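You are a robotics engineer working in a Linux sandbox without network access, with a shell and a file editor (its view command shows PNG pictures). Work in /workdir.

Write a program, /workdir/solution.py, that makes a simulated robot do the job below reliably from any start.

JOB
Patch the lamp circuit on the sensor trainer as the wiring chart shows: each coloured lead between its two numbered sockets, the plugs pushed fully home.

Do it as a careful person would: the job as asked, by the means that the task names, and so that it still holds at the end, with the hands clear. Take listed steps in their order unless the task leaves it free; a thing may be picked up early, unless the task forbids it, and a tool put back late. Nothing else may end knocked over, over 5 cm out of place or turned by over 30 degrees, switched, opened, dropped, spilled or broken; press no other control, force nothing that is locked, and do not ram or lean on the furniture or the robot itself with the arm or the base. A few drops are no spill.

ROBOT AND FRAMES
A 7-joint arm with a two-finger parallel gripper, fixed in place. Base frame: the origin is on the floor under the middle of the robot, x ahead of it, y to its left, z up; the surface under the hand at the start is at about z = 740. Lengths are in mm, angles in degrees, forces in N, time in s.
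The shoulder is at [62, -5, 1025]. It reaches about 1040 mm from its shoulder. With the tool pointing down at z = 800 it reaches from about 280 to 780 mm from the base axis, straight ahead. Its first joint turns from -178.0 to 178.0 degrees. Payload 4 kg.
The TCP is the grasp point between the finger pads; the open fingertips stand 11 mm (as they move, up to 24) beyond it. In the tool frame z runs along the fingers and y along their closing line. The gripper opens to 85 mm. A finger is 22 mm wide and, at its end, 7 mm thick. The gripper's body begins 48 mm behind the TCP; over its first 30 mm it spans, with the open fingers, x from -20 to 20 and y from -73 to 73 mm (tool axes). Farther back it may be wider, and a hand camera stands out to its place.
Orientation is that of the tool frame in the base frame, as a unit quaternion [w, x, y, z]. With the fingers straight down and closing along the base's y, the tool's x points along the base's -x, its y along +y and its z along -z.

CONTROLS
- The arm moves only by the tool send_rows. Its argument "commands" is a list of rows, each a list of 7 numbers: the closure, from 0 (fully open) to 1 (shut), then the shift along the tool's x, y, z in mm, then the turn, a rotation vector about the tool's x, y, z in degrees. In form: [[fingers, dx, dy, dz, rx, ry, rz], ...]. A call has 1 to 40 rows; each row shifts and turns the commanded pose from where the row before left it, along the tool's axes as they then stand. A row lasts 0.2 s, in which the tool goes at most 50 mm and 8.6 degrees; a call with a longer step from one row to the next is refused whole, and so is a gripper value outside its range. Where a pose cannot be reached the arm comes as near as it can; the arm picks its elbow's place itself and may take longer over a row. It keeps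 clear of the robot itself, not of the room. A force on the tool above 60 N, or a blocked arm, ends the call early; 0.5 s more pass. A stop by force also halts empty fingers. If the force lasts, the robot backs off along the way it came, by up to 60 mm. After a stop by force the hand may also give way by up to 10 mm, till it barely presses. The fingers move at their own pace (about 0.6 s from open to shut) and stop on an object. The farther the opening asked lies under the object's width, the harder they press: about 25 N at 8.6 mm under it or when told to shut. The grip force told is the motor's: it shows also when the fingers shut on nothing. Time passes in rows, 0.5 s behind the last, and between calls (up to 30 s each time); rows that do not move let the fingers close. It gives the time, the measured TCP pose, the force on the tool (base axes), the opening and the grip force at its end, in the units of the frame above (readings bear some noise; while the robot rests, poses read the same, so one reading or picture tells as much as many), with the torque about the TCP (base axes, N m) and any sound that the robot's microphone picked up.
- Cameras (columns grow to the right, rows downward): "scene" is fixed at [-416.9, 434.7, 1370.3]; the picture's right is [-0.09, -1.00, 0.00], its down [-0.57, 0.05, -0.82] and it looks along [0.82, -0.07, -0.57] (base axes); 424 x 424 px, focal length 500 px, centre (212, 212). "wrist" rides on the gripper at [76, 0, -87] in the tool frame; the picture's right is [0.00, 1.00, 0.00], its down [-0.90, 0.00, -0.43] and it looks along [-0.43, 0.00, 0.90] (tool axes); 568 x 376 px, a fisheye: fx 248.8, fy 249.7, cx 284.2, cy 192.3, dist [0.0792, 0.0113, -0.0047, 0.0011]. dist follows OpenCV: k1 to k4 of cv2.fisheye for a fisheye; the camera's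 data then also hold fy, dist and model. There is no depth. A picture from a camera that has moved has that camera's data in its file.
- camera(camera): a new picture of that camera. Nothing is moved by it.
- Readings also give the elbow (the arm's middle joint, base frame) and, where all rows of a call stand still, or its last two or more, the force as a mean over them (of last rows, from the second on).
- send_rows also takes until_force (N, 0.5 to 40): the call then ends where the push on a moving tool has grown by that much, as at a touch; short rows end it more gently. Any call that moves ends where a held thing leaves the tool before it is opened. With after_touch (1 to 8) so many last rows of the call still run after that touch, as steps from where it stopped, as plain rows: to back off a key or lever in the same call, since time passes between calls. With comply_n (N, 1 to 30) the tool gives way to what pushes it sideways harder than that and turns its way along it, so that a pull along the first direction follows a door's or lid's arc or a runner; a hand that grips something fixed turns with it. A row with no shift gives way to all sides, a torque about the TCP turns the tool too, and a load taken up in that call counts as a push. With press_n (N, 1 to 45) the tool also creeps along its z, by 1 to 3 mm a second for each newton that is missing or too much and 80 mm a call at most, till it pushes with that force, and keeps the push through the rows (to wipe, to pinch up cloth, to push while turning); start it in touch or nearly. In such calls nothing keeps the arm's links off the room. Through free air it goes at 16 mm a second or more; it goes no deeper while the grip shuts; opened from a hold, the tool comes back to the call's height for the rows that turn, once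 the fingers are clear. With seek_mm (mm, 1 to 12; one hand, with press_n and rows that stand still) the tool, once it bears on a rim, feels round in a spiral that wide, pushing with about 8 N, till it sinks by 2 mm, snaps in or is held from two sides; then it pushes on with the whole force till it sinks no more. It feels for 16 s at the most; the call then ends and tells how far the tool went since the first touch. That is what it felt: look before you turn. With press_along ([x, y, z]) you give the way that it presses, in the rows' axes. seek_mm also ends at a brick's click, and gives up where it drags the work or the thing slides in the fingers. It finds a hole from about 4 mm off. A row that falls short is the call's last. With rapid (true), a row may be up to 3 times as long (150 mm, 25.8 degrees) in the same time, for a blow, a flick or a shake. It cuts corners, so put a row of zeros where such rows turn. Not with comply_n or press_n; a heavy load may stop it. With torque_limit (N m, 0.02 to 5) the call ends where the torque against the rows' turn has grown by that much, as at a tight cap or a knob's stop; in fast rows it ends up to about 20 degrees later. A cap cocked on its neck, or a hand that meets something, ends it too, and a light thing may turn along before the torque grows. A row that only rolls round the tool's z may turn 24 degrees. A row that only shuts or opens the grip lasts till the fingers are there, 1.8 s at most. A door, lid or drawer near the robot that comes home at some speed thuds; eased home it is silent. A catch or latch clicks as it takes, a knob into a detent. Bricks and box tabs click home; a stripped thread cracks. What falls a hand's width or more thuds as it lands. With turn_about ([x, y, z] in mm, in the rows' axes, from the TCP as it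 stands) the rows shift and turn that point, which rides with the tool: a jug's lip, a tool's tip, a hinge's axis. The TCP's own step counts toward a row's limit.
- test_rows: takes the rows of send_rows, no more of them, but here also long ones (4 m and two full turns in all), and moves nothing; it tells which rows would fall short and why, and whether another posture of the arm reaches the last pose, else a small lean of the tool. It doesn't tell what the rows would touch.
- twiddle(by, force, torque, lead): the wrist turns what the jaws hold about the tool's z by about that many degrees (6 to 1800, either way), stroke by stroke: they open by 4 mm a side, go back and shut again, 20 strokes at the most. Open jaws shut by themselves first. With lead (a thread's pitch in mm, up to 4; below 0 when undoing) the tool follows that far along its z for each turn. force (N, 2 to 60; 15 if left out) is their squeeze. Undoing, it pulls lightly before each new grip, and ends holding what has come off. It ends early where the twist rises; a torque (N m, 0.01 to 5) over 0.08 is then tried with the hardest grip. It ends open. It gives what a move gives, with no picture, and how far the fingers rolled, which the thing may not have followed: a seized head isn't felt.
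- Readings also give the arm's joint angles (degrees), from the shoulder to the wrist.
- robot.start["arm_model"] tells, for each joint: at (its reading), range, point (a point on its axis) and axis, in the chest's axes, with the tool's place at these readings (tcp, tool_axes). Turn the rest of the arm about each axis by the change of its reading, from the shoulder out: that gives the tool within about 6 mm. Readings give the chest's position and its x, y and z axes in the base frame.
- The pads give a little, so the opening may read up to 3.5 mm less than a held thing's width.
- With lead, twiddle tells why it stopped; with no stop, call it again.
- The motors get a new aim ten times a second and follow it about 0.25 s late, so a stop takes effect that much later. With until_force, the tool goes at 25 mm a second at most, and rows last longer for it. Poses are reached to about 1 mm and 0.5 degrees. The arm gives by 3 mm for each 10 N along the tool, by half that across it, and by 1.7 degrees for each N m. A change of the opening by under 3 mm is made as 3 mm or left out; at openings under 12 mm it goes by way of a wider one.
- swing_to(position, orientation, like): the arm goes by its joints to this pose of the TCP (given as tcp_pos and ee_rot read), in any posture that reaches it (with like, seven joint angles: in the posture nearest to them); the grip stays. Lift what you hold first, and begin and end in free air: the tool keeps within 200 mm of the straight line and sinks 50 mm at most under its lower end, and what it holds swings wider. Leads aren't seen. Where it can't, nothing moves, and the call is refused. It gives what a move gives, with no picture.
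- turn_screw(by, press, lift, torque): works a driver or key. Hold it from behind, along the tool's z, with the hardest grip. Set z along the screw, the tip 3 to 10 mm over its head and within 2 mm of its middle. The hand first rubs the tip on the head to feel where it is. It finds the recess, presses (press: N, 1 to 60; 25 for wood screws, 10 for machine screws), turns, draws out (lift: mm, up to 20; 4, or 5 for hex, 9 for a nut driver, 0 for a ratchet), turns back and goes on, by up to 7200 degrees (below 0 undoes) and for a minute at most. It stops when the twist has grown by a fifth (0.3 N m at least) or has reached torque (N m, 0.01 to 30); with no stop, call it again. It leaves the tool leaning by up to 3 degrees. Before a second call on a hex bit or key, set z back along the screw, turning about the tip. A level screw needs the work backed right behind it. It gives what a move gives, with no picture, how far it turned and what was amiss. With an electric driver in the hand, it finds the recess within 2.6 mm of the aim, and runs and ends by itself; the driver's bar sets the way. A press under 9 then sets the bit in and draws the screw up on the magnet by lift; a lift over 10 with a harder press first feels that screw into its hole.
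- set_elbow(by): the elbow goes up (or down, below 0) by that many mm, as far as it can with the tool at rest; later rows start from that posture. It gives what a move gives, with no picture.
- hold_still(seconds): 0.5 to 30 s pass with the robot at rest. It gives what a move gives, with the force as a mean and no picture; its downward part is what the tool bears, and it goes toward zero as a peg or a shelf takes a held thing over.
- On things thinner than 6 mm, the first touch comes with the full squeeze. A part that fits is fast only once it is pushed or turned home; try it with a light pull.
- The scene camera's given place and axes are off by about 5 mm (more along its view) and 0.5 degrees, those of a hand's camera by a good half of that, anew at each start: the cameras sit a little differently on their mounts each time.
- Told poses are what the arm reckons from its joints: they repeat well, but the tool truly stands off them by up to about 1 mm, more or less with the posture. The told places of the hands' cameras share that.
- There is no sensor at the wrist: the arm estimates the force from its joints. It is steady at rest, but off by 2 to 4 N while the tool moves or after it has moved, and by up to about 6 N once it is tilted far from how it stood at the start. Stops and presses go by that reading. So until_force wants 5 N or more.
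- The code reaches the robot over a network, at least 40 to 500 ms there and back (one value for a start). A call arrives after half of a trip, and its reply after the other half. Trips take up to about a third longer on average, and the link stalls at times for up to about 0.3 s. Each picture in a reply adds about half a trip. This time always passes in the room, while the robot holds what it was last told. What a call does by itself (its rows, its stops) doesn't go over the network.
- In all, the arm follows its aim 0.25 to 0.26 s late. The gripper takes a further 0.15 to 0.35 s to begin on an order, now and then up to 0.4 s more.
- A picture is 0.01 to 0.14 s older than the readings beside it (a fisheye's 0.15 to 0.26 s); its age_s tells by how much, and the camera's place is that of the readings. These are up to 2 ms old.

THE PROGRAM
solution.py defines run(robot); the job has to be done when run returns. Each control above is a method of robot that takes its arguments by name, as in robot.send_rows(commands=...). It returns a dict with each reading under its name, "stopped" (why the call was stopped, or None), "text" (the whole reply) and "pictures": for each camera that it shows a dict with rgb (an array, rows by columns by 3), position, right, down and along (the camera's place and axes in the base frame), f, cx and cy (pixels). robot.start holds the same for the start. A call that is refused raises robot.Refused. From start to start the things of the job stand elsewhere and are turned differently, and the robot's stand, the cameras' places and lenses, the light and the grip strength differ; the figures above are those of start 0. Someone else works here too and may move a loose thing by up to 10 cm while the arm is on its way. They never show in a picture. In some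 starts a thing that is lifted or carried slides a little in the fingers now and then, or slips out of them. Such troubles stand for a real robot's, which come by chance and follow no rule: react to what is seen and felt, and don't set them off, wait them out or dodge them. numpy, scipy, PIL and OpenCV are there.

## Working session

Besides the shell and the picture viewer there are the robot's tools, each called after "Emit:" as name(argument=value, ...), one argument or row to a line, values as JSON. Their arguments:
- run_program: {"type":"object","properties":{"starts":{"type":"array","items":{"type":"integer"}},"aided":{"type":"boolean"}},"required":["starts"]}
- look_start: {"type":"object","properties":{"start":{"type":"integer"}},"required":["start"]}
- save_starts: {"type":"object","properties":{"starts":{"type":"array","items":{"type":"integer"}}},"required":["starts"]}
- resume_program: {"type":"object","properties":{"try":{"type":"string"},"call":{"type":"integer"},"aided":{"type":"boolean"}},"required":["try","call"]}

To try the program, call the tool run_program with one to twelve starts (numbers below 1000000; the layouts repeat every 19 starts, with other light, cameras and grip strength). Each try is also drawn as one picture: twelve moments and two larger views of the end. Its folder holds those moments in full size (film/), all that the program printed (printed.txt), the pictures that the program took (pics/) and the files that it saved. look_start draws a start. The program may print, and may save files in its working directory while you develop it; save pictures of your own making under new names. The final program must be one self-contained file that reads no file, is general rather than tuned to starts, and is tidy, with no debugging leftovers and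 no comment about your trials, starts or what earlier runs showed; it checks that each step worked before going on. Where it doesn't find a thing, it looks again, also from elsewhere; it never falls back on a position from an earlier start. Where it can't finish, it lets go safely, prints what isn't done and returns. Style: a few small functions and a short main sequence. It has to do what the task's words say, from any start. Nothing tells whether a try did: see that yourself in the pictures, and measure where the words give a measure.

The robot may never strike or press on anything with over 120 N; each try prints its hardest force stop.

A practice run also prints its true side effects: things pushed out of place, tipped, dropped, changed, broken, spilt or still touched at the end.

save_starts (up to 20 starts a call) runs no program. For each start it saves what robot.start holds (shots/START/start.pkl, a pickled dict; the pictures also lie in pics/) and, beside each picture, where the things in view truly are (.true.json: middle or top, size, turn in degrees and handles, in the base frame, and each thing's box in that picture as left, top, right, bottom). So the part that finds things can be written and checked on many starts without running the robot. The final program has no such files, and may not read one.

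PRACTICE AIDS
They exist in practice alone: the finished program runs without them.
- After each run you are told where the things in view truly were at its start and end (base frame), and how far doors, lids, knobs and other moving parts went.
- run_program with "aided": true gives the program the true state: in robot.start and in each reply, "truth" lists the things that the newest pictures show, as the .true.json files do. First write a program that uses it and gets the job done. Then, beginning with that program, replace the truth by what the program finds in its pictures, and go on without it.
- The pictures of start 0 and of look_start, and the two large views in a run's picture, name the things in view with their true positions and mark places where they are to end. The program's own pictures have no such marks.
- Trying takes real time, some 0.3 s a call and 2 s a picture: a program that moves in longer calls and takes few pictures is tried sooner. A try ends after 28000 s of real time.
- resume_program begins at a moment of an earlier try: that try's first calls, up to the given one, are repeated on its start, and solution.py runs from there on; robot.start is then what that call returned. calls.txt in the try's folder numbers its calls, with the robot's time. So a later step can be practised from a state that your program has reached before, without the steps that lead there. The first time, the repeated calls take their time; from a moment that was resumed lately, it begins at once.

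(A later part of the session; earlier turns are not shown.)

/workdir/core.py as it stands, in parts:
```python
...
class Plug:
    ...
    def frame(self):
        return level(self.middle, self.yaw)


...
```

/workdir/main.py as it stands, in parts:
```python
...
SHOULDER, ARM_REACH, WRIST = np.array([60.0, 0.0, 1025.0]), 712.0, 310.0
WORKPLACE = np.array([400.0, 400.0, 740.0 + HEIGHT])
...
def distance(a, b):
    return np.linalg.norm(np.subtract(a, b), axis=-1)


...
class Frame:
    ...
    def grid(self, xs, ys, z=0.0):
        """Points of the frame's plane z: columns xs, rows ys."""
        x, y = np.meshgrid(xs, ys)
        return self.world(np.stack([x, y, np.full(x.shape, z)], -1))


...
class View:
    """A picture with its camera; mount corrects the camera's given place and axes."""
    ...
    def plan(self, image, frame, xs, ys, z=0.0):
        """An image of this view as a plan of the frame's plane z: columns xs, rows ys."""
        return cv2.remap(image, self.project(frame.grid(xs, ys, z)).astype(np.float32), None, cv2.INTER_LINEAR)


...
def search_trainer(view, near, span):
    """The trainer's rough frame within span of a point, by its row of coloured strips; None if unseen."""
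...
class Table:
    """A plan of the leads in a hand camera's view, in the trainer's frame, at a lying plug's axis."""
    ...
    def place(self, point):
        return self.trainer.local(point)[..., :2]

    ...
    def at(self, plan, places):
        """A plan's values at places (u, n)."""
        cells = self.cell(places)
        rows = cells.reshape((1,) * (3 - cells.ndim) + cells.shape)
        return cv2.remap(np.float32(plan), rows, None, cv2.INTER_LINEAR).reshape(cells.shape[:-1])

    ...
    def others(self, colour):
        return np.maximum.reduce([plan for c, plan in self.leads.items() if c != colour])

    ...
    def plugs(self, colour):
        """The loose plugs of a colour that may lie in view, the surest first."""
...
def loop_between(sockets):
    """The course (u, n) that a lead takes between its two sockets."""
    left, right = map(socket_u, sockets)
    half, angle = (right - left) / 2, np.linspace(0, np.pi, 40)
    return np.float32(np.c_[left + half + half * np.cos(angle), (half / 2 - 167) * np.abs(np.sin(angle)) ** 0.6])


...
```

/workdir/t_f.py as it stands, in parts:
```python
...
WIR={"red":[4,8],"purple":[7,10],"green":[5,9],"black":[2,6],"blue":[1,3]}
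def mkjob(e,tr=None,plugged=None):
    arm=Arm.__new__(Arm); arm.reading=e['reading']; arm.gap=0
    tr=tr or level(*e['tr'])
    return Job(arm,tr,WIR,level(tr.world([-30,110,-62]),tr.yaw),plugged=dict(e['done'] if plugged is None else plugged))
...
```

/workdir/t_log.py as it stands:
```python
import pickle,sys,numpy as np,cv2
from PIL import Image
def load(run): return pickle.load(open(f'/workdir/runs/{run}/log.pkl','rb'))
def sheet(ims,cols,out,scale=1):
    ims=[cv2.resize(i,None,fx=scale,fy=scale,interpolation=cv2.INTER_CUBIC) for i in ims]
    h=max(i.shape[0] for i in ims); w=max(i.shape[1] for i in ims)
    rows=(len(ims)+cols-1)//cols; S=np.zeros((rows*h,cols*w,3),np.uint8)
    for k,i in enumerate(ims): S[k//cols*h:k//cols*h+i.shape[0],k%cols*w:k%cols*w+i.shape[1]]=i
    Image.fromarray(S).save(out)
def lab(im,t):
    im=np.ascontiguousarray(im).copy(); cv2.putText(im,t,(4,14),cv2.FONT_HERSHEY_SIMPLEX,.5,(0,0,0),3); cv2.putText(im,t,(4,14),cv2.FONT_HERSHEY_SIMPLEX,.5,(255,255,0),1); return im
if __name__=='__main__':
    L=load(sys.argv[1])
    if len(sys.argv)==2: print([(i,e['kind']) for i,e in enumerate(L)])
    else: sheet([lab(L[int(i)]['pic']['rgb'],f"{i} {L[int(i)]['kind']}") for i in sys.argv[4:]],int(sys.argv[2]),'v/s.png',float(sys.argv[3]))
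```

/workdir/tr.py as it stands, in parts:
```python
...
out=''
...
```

View /workdir/v/a.png

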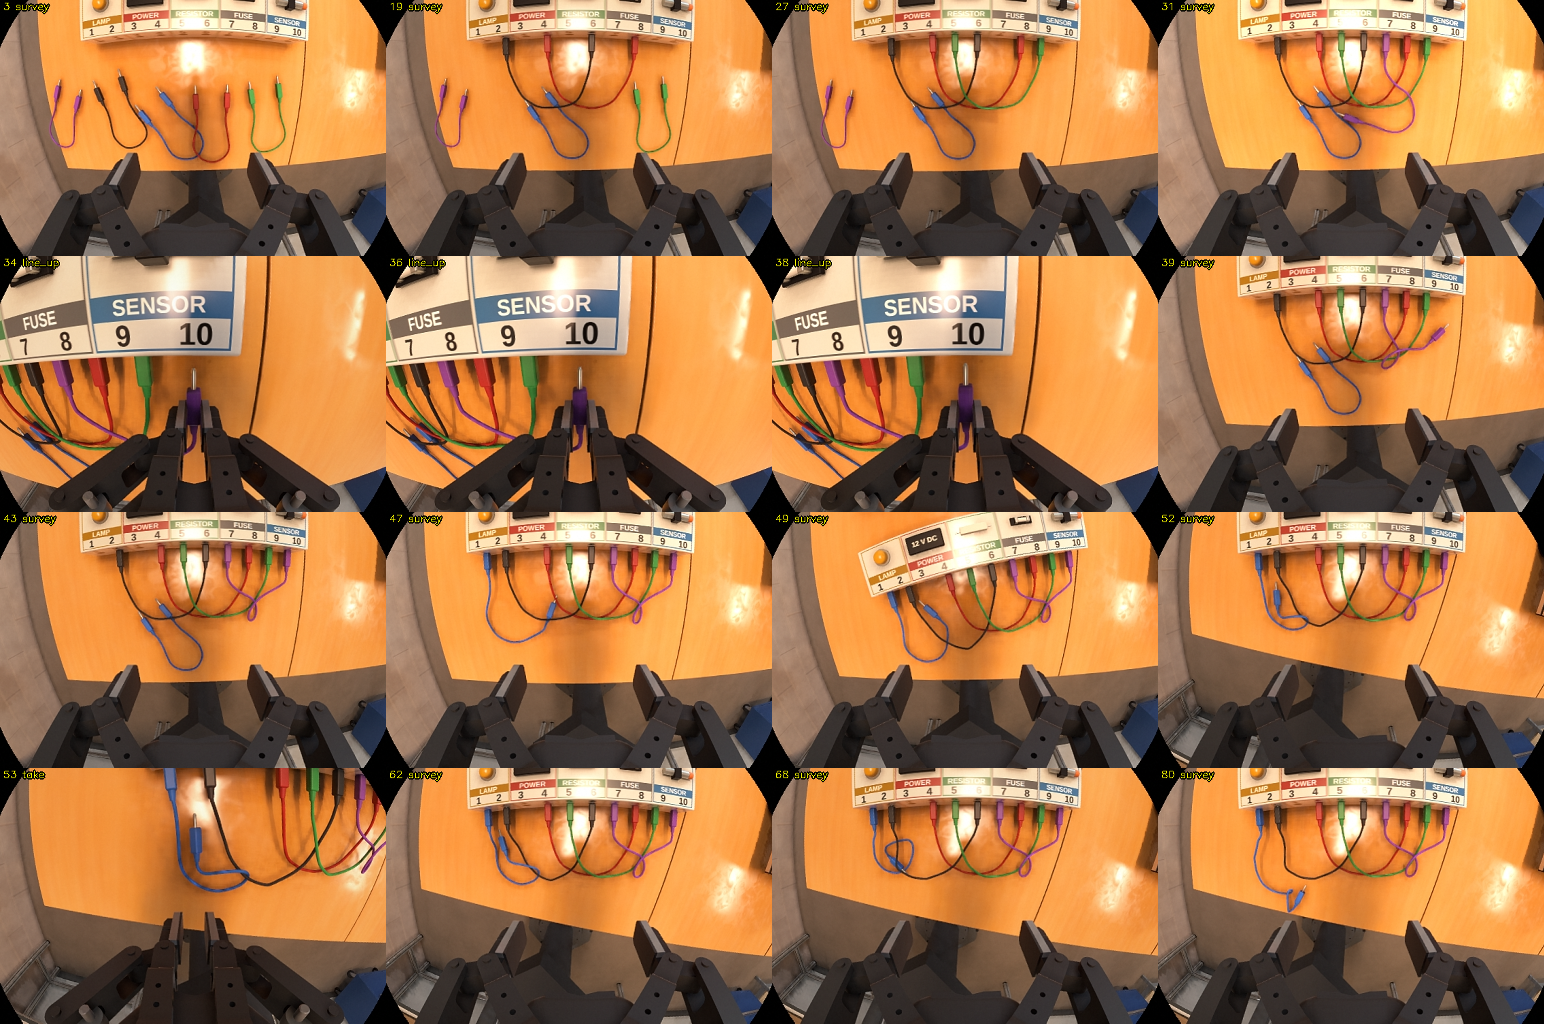

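View /workdir/v/s.png

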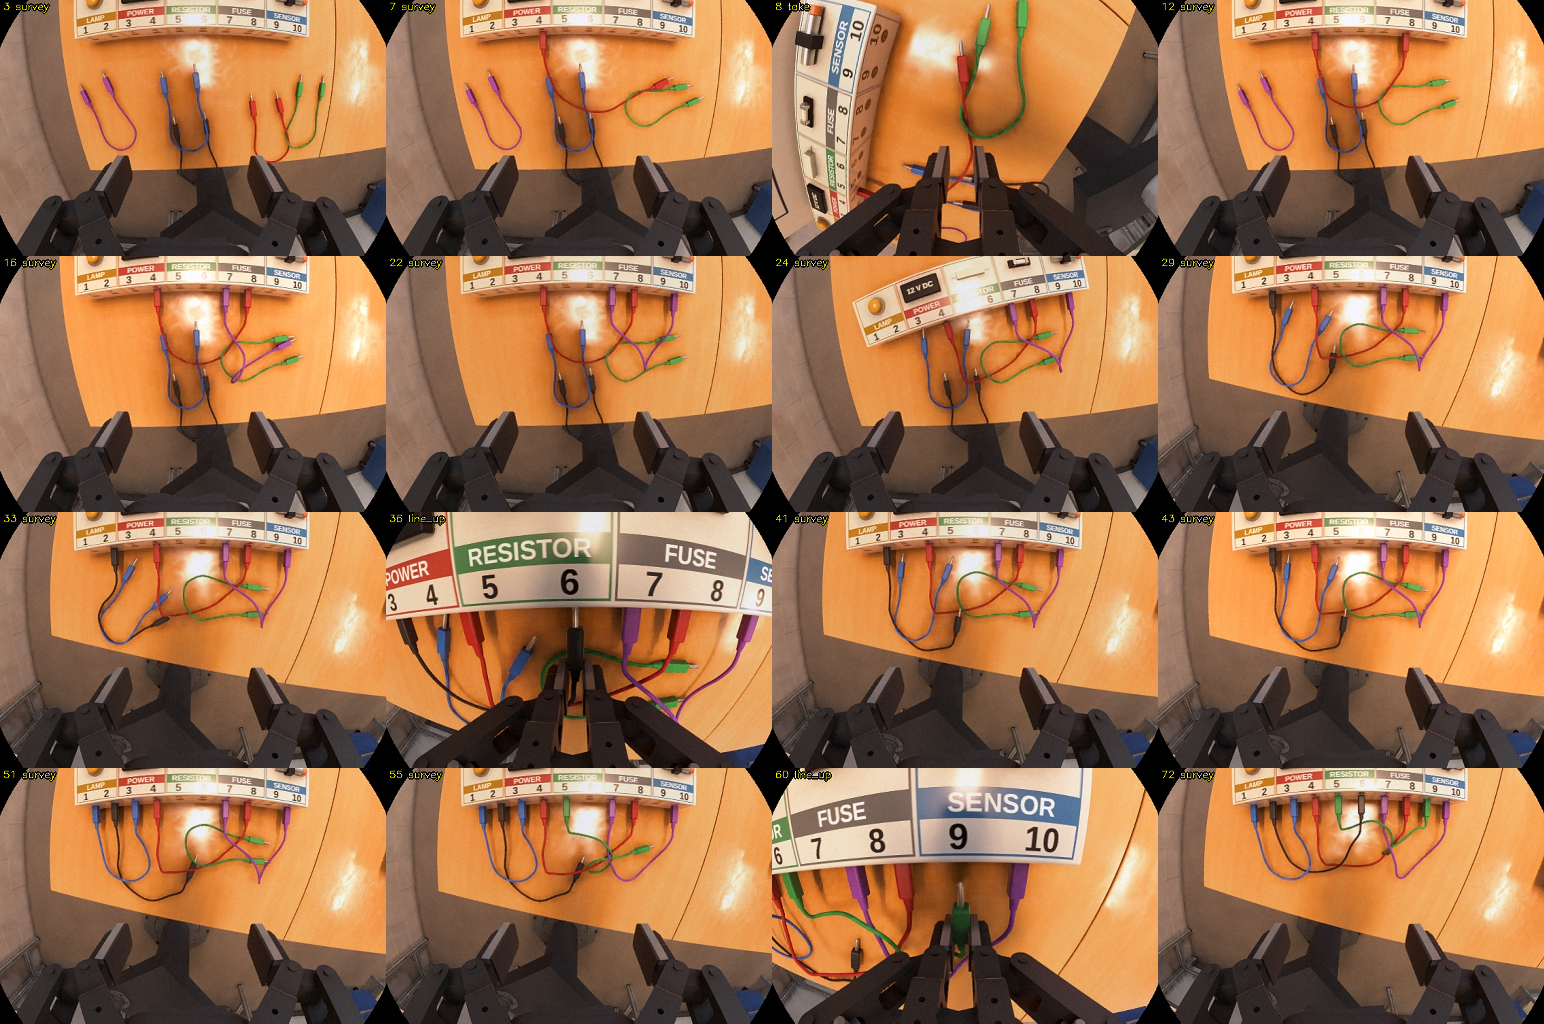

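```bash
cd /workdir && cat > t_h.py <<'E'
from t_f import *
import json
ims=[]; LAY={}
for k in range(19):
    st=pickle.load(open(f'shots/{k}/start.pkl','rb')); v=View(st['pictures']['scene'])
    tr=search_trainer(v,WORKPLACE,450); LAY[k]=(tr.origin,tr.yaw)
    S=2.2; xs,ys=np.arange(-430,660,S),np.arange(200,-380,-S)
    im=v.plan(v.rgb,tr,xs,ys,-62).copy()
    P=tr.grid(xs,ys,-62)
    for z,c in ((765,(0,255,0)),(1095,(0,255,255))):
        x,y,zz=np.moveaxis(P*[1,1,0]+[0,0,z+WRIST]-SHOULDER,-1,0)
        im[np.abs(np.sqrt(x*x+y*y+zz*zz)-ARM_REACH)<1.2]=c
    for u in range(-400,700,100): im[-8:,int((u-xs[0])/S)]=255
    for n in range(-300,200,100): im[int((ys[0]-n)/S),:8]=255
    cv2.polylines(im,[np.int32((loop_between(WIR['blue'])-[xs[0],ys[0]])*[1,-1]/S)],False,(0,0,255),1)
    ims.append(lab(im,str(k)))
pickle.dump(LAY,open('lay.pkl','wb'))
sheet(ims,4,'v/s.png')
E
python3 t_h.py
```

```text
(no output)
```

View /workdir/v/s.png

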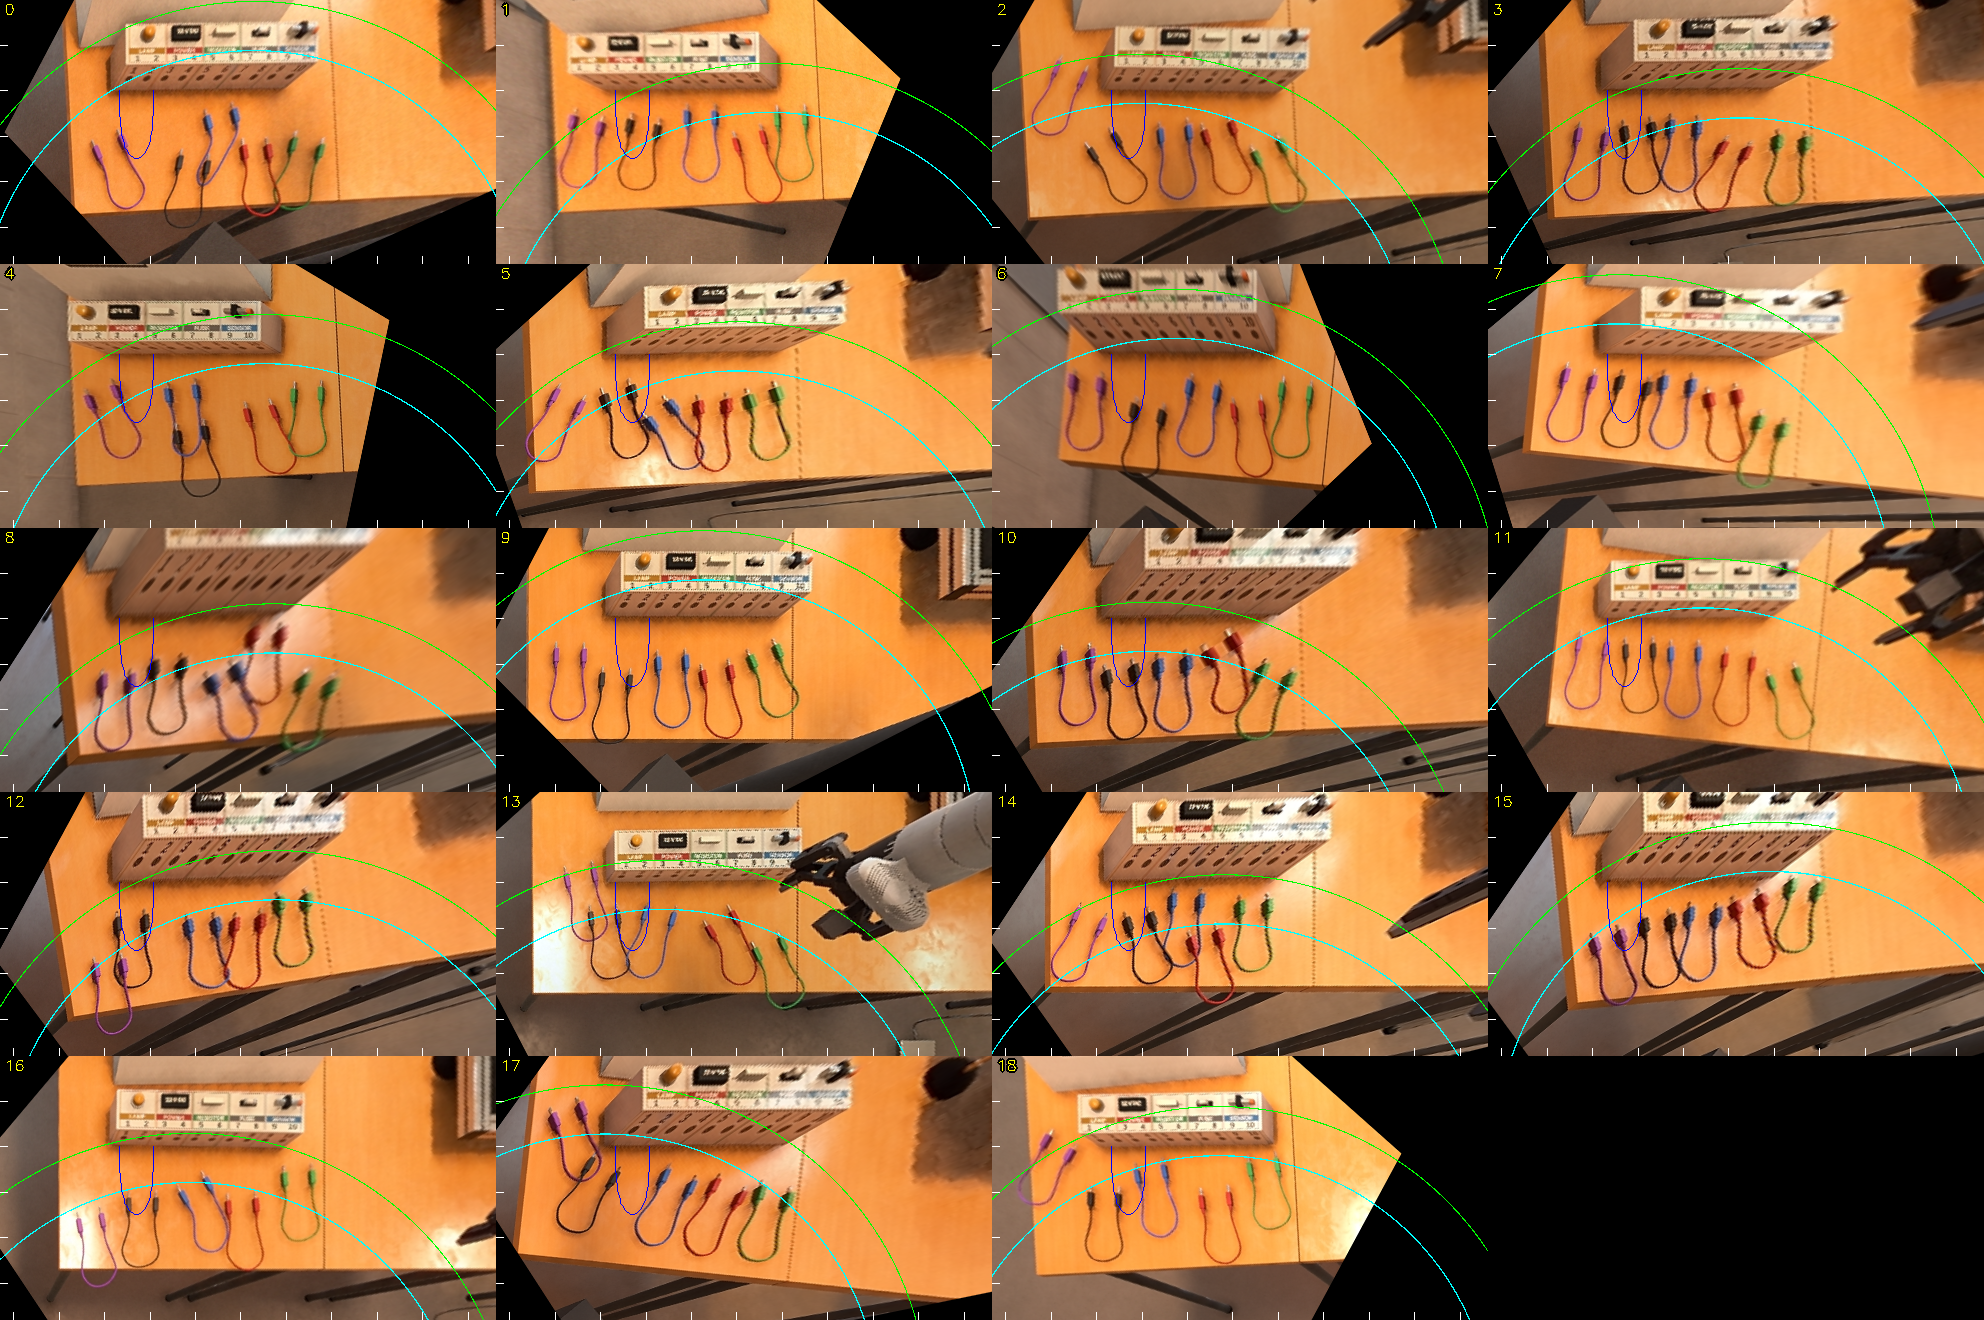

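```bash
cd /workdir && cat > t_i.py <<'E'
from t_f import *
import re
def hover(run,i,colour):
    e=load(run)[i]; v=View(e['pic'],e['mount']); job=mkjob(e); table=Table(v,job)
    p=min(table.plugs(colour),key=lambda p:distance(p.frame.origin[:2],v.eye[:2]))
    return v,job,table,p
if __name__=='__main__':
    ims=[];ims2=[]
    for run,i,c in (('005_start24',48,'blue'),('005_start23',23,'blue'),('005_start24',53,'blue'),('005_start19',55,'green'),('005_start23',42,'black'),('005_start19',51,'green'),('005_start23',56,'green'),('005_start23',30,'black')):
        v,job,table,p=hover(run,i,c); S=.3
        xs,ys=np.arange(-28,28,S),np.arange(45,-60,-S)
        ims.append(lab(v.plan(v.rgb,p.frame,xs,ys),run[-2:]+' %d %.2f'%(i,p.score)))
        pl=table.place(p.frame.grid(xs,ys)); o=table.at(table.others(c),pl); w=table.at(table.leads[c],pl)
        ims2.append(np.uint8(np.dstack([o,w,0*o])*255))
    sheet(ims+ims2,8,'v/s.png')
E
python3 t_i.py
```

```text
(no output)
```

View /workdir/v/s.png

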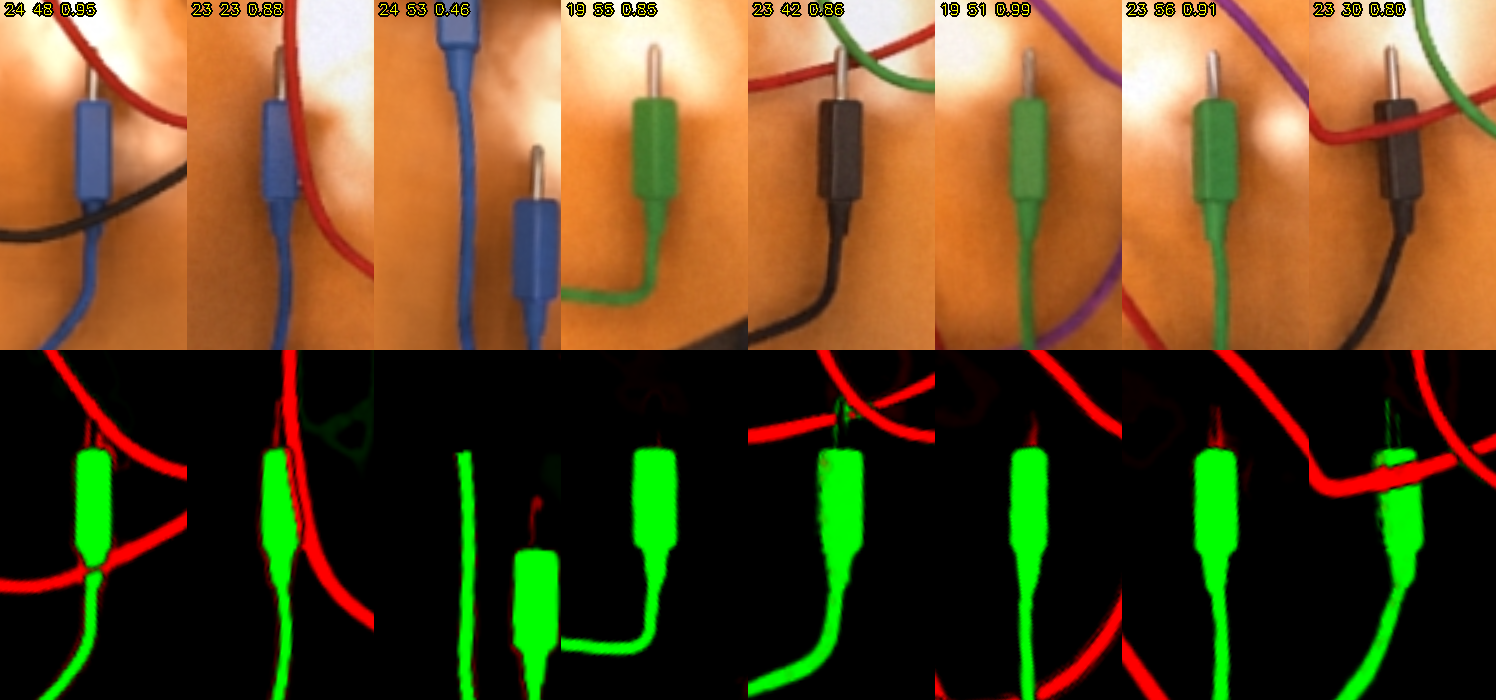

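```bash
cd /workdir && cp main.py main_v1.py && grep -c "" runs/005_start*/trace.txt; python3 - <<'E'
import re,glob
# probes needed per successful insertion
for f in sorted(glob.glob('/workdir/runs/005_*/trace.txt')):
    L=open(f).read().split('\n'); out=[]
    for i,l in enumerate(L):
        if 'feel_into' in l and '->' not in l: t0=float(l[:6])
        if 'feel_into  ->' in l: out.append('%s%.0f'%('' if 'True' in l else 'x',float(l[:6])-t0))
    print(f[18:25],' '.join(out))
E
python3 tr.py 005_start19 700 745 v | head -50; python3 tr.py 005_start21 320 440;  python3 tr.py 005_start26 399 500
```

```text
runs/005_start19/trace.txt:582
runs/005_start21/trace.txt:291
runs/005_start23/trace.txt:561
runs/005_start24/trace.txt:617
runs/005_start26/trace.txt:417
runs/005_start28/trace.txt:325
start19 6 7 7 7 7 4 x37 x40 7 4 6 x47 13
start21 4 7 5 5 5 5 5 5 7 5
start23 6 4 5 4 7 6 6 5 x34 x32 5 4
start24 5 6 8 6 6 7 6 x48 x51 x46 6 6
start26 6 6 6 6 7 7 7 5 7
start28 6 6 7 7 7 7 6 6 7 7
701 . [130.1 -34.4 -10. ] F [ 0.7 -5.8  4.7] gap 10.8
702 . [130.1 -34.3  -9.8] F [  0.2 -11.4   6.4] gap 10.8
703 . [130.  -35.2 -10. ] F [0.4 1.2 0.3] gap 10.8
704 . [129.8 -35.   -8.1] F [0.8 0.9 0. ] gap 10.8
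706 . [130.1 -31.7  -7.4] F [ 1.4 -2.5  2.8] gap 10.8
707 . [129.9 -30.5  -7.5] F [ 1.7 -8.5  6.1] gap 10.8
708 . [129.9 -30.1  -7.5] F [  0.8 -11.2   6.9] gap 10.8
710 . [130.1 -35.1  -8.4] F [0.7 1.2 0.1] gap 10.8
711 . [129.7 -36.2 -12.6] F [1.1 1.3 0.1] gap 10.8
712 . [129.8 -35.  -13.8] F [0.6 1.1 0.7] gap 10.8
713 . [129.6 -34.3 -13.6] F [ 0.7 -6.1  2.1] gap 10.8
714 . [129.6 -34.1 -13.9] F [  0.  -11.5   4.9] gap 10.8
716 . [129.6 -34.8 -13.3] F [ 2.   0.7 -0.1] gap 10.8
717 . [132.9 -35.4 -10.4] F [-0.1  1.  -0.2] gap 10.8
718 . [131.9 -35.6 -10.3] F [ 1.2  1.5 -0.6] gap 10.8
719 . [131.8 -34.4 -11.9] F [ 1.5 -5.4  1.8] gap 10.8
720 . [131.9 -34.3 -11.7] F [  0.7 -11.1   3.5] gap 10.8
722 . [131.6 -35.4 -11.1] F [ 0.4  1.5 -0.8] gap 10.8
723 . [128.  -35.5  -9.9] F [0.3 0.3 0.2] gap 10.8
724 . [127.1 -35.  -11.4] F [ 0.3  2.  -0.3] gap 10.8
725 . [127.  -34.3 -11.4] F [ 1.8 -6.4  0.7] gap 10.8
726 . [127.1 -34.3 -11.5] F [ 0.9 -9.3  2.8] gap 10.8
728 . [127.1 -34.3 -11.4] F [  1.1 -13.1   4.5] gap 10.8
729 . [126.7 -35.2 -10.5] F [ 0.1  0.3 -0.2] gap 10.8
730 . [130.2 -36.   -5.9] F [1.1 1.7 0.2] gap 10.8
731 . [129.9 -35.4  -5.7] F [1.  1.  0.2] gap 10.8
732 . [129.7 -32.8  -6.9] F [ 0.2 -3.8 -2. ] gap 10.8
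734 . [130.  -31.   -7.5] F [ 1.3 -6.7 -0.4] gap 10.8
735 . [130.  -30.6  -7.4] F [  1.8 -10.8   1.8] gap 10.8
736 . [129.5 -34.6  -5.6] F [1.3 1.5 0.5] gap 10.8
738 . [130.1 -36.  -15.2] F [0.4 0.9 0.7] gap 10.8
738 . [130.2 -35.9 -15. ] F [-0.2  1.8  0.1] gap 10.8
740 . [129.9 -34.3 -15.5] F [ 1.5 -6.5  2.1] gap 10.8
741 . [129.9 -34.1 -15.6] F [ 1.1 -9.3  4. ] gap 10.8
742 . [129.9 -34.  -15.6] F [  0.8 -12.6   4.8] gap 10.8
744 . [129.5 -35.3 -15. ] F [ 0.5  1.8 -0.5] gap 10.8
744 feel_into  -> False

 #35 #36 [purple(-232,21,-20° 0.92),purple(-288,43,-19° 0.84)] FM[purple(-288,43,-19° 0.84),7,[175.5,-142.0]] #37 site purple(-287,42,-22° 0.99)@(-288.6,38.4,-22°) took [[3.7,0.0,19.8],True] lay_far_end up7 #38 #39 hand [3.6,-0.4,19.8] IN snap
399: #40 [purple(182,-113,-53° 0.74)] #41 site purple(182,-114,-54° 0.98)@(178.4,-116.7,-54°) took [[3.9,0.0,19.2],True] up10 #42 #43 hand [3.4,-0.3,19.2] IN snap
434: #44

399: #50 [purple(-265,-54,-12° 0.73),purple(-207,-67,-14° 0.72)] FM[purple(-265,-54,-12° 0.73),7,[165.5,-142.0]] #51 site purple(-266,-54,-12° 0.99)@(-266.5,-57.9,-12°) took [[3.8,0.0,19.5],True] lay_far_end up7 #52 #53 hand [3.3,0.0,19.5] IN snap
472: #54 [purple(178,-116,-58° 0.74)] #55 site purple(177,-115,-52° 0.99)@(173.9,-117.3,-52°) took [[3.9,0.0,20.2],True] up10 #56 #57 hand [2.8,0.2,20.2]
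```

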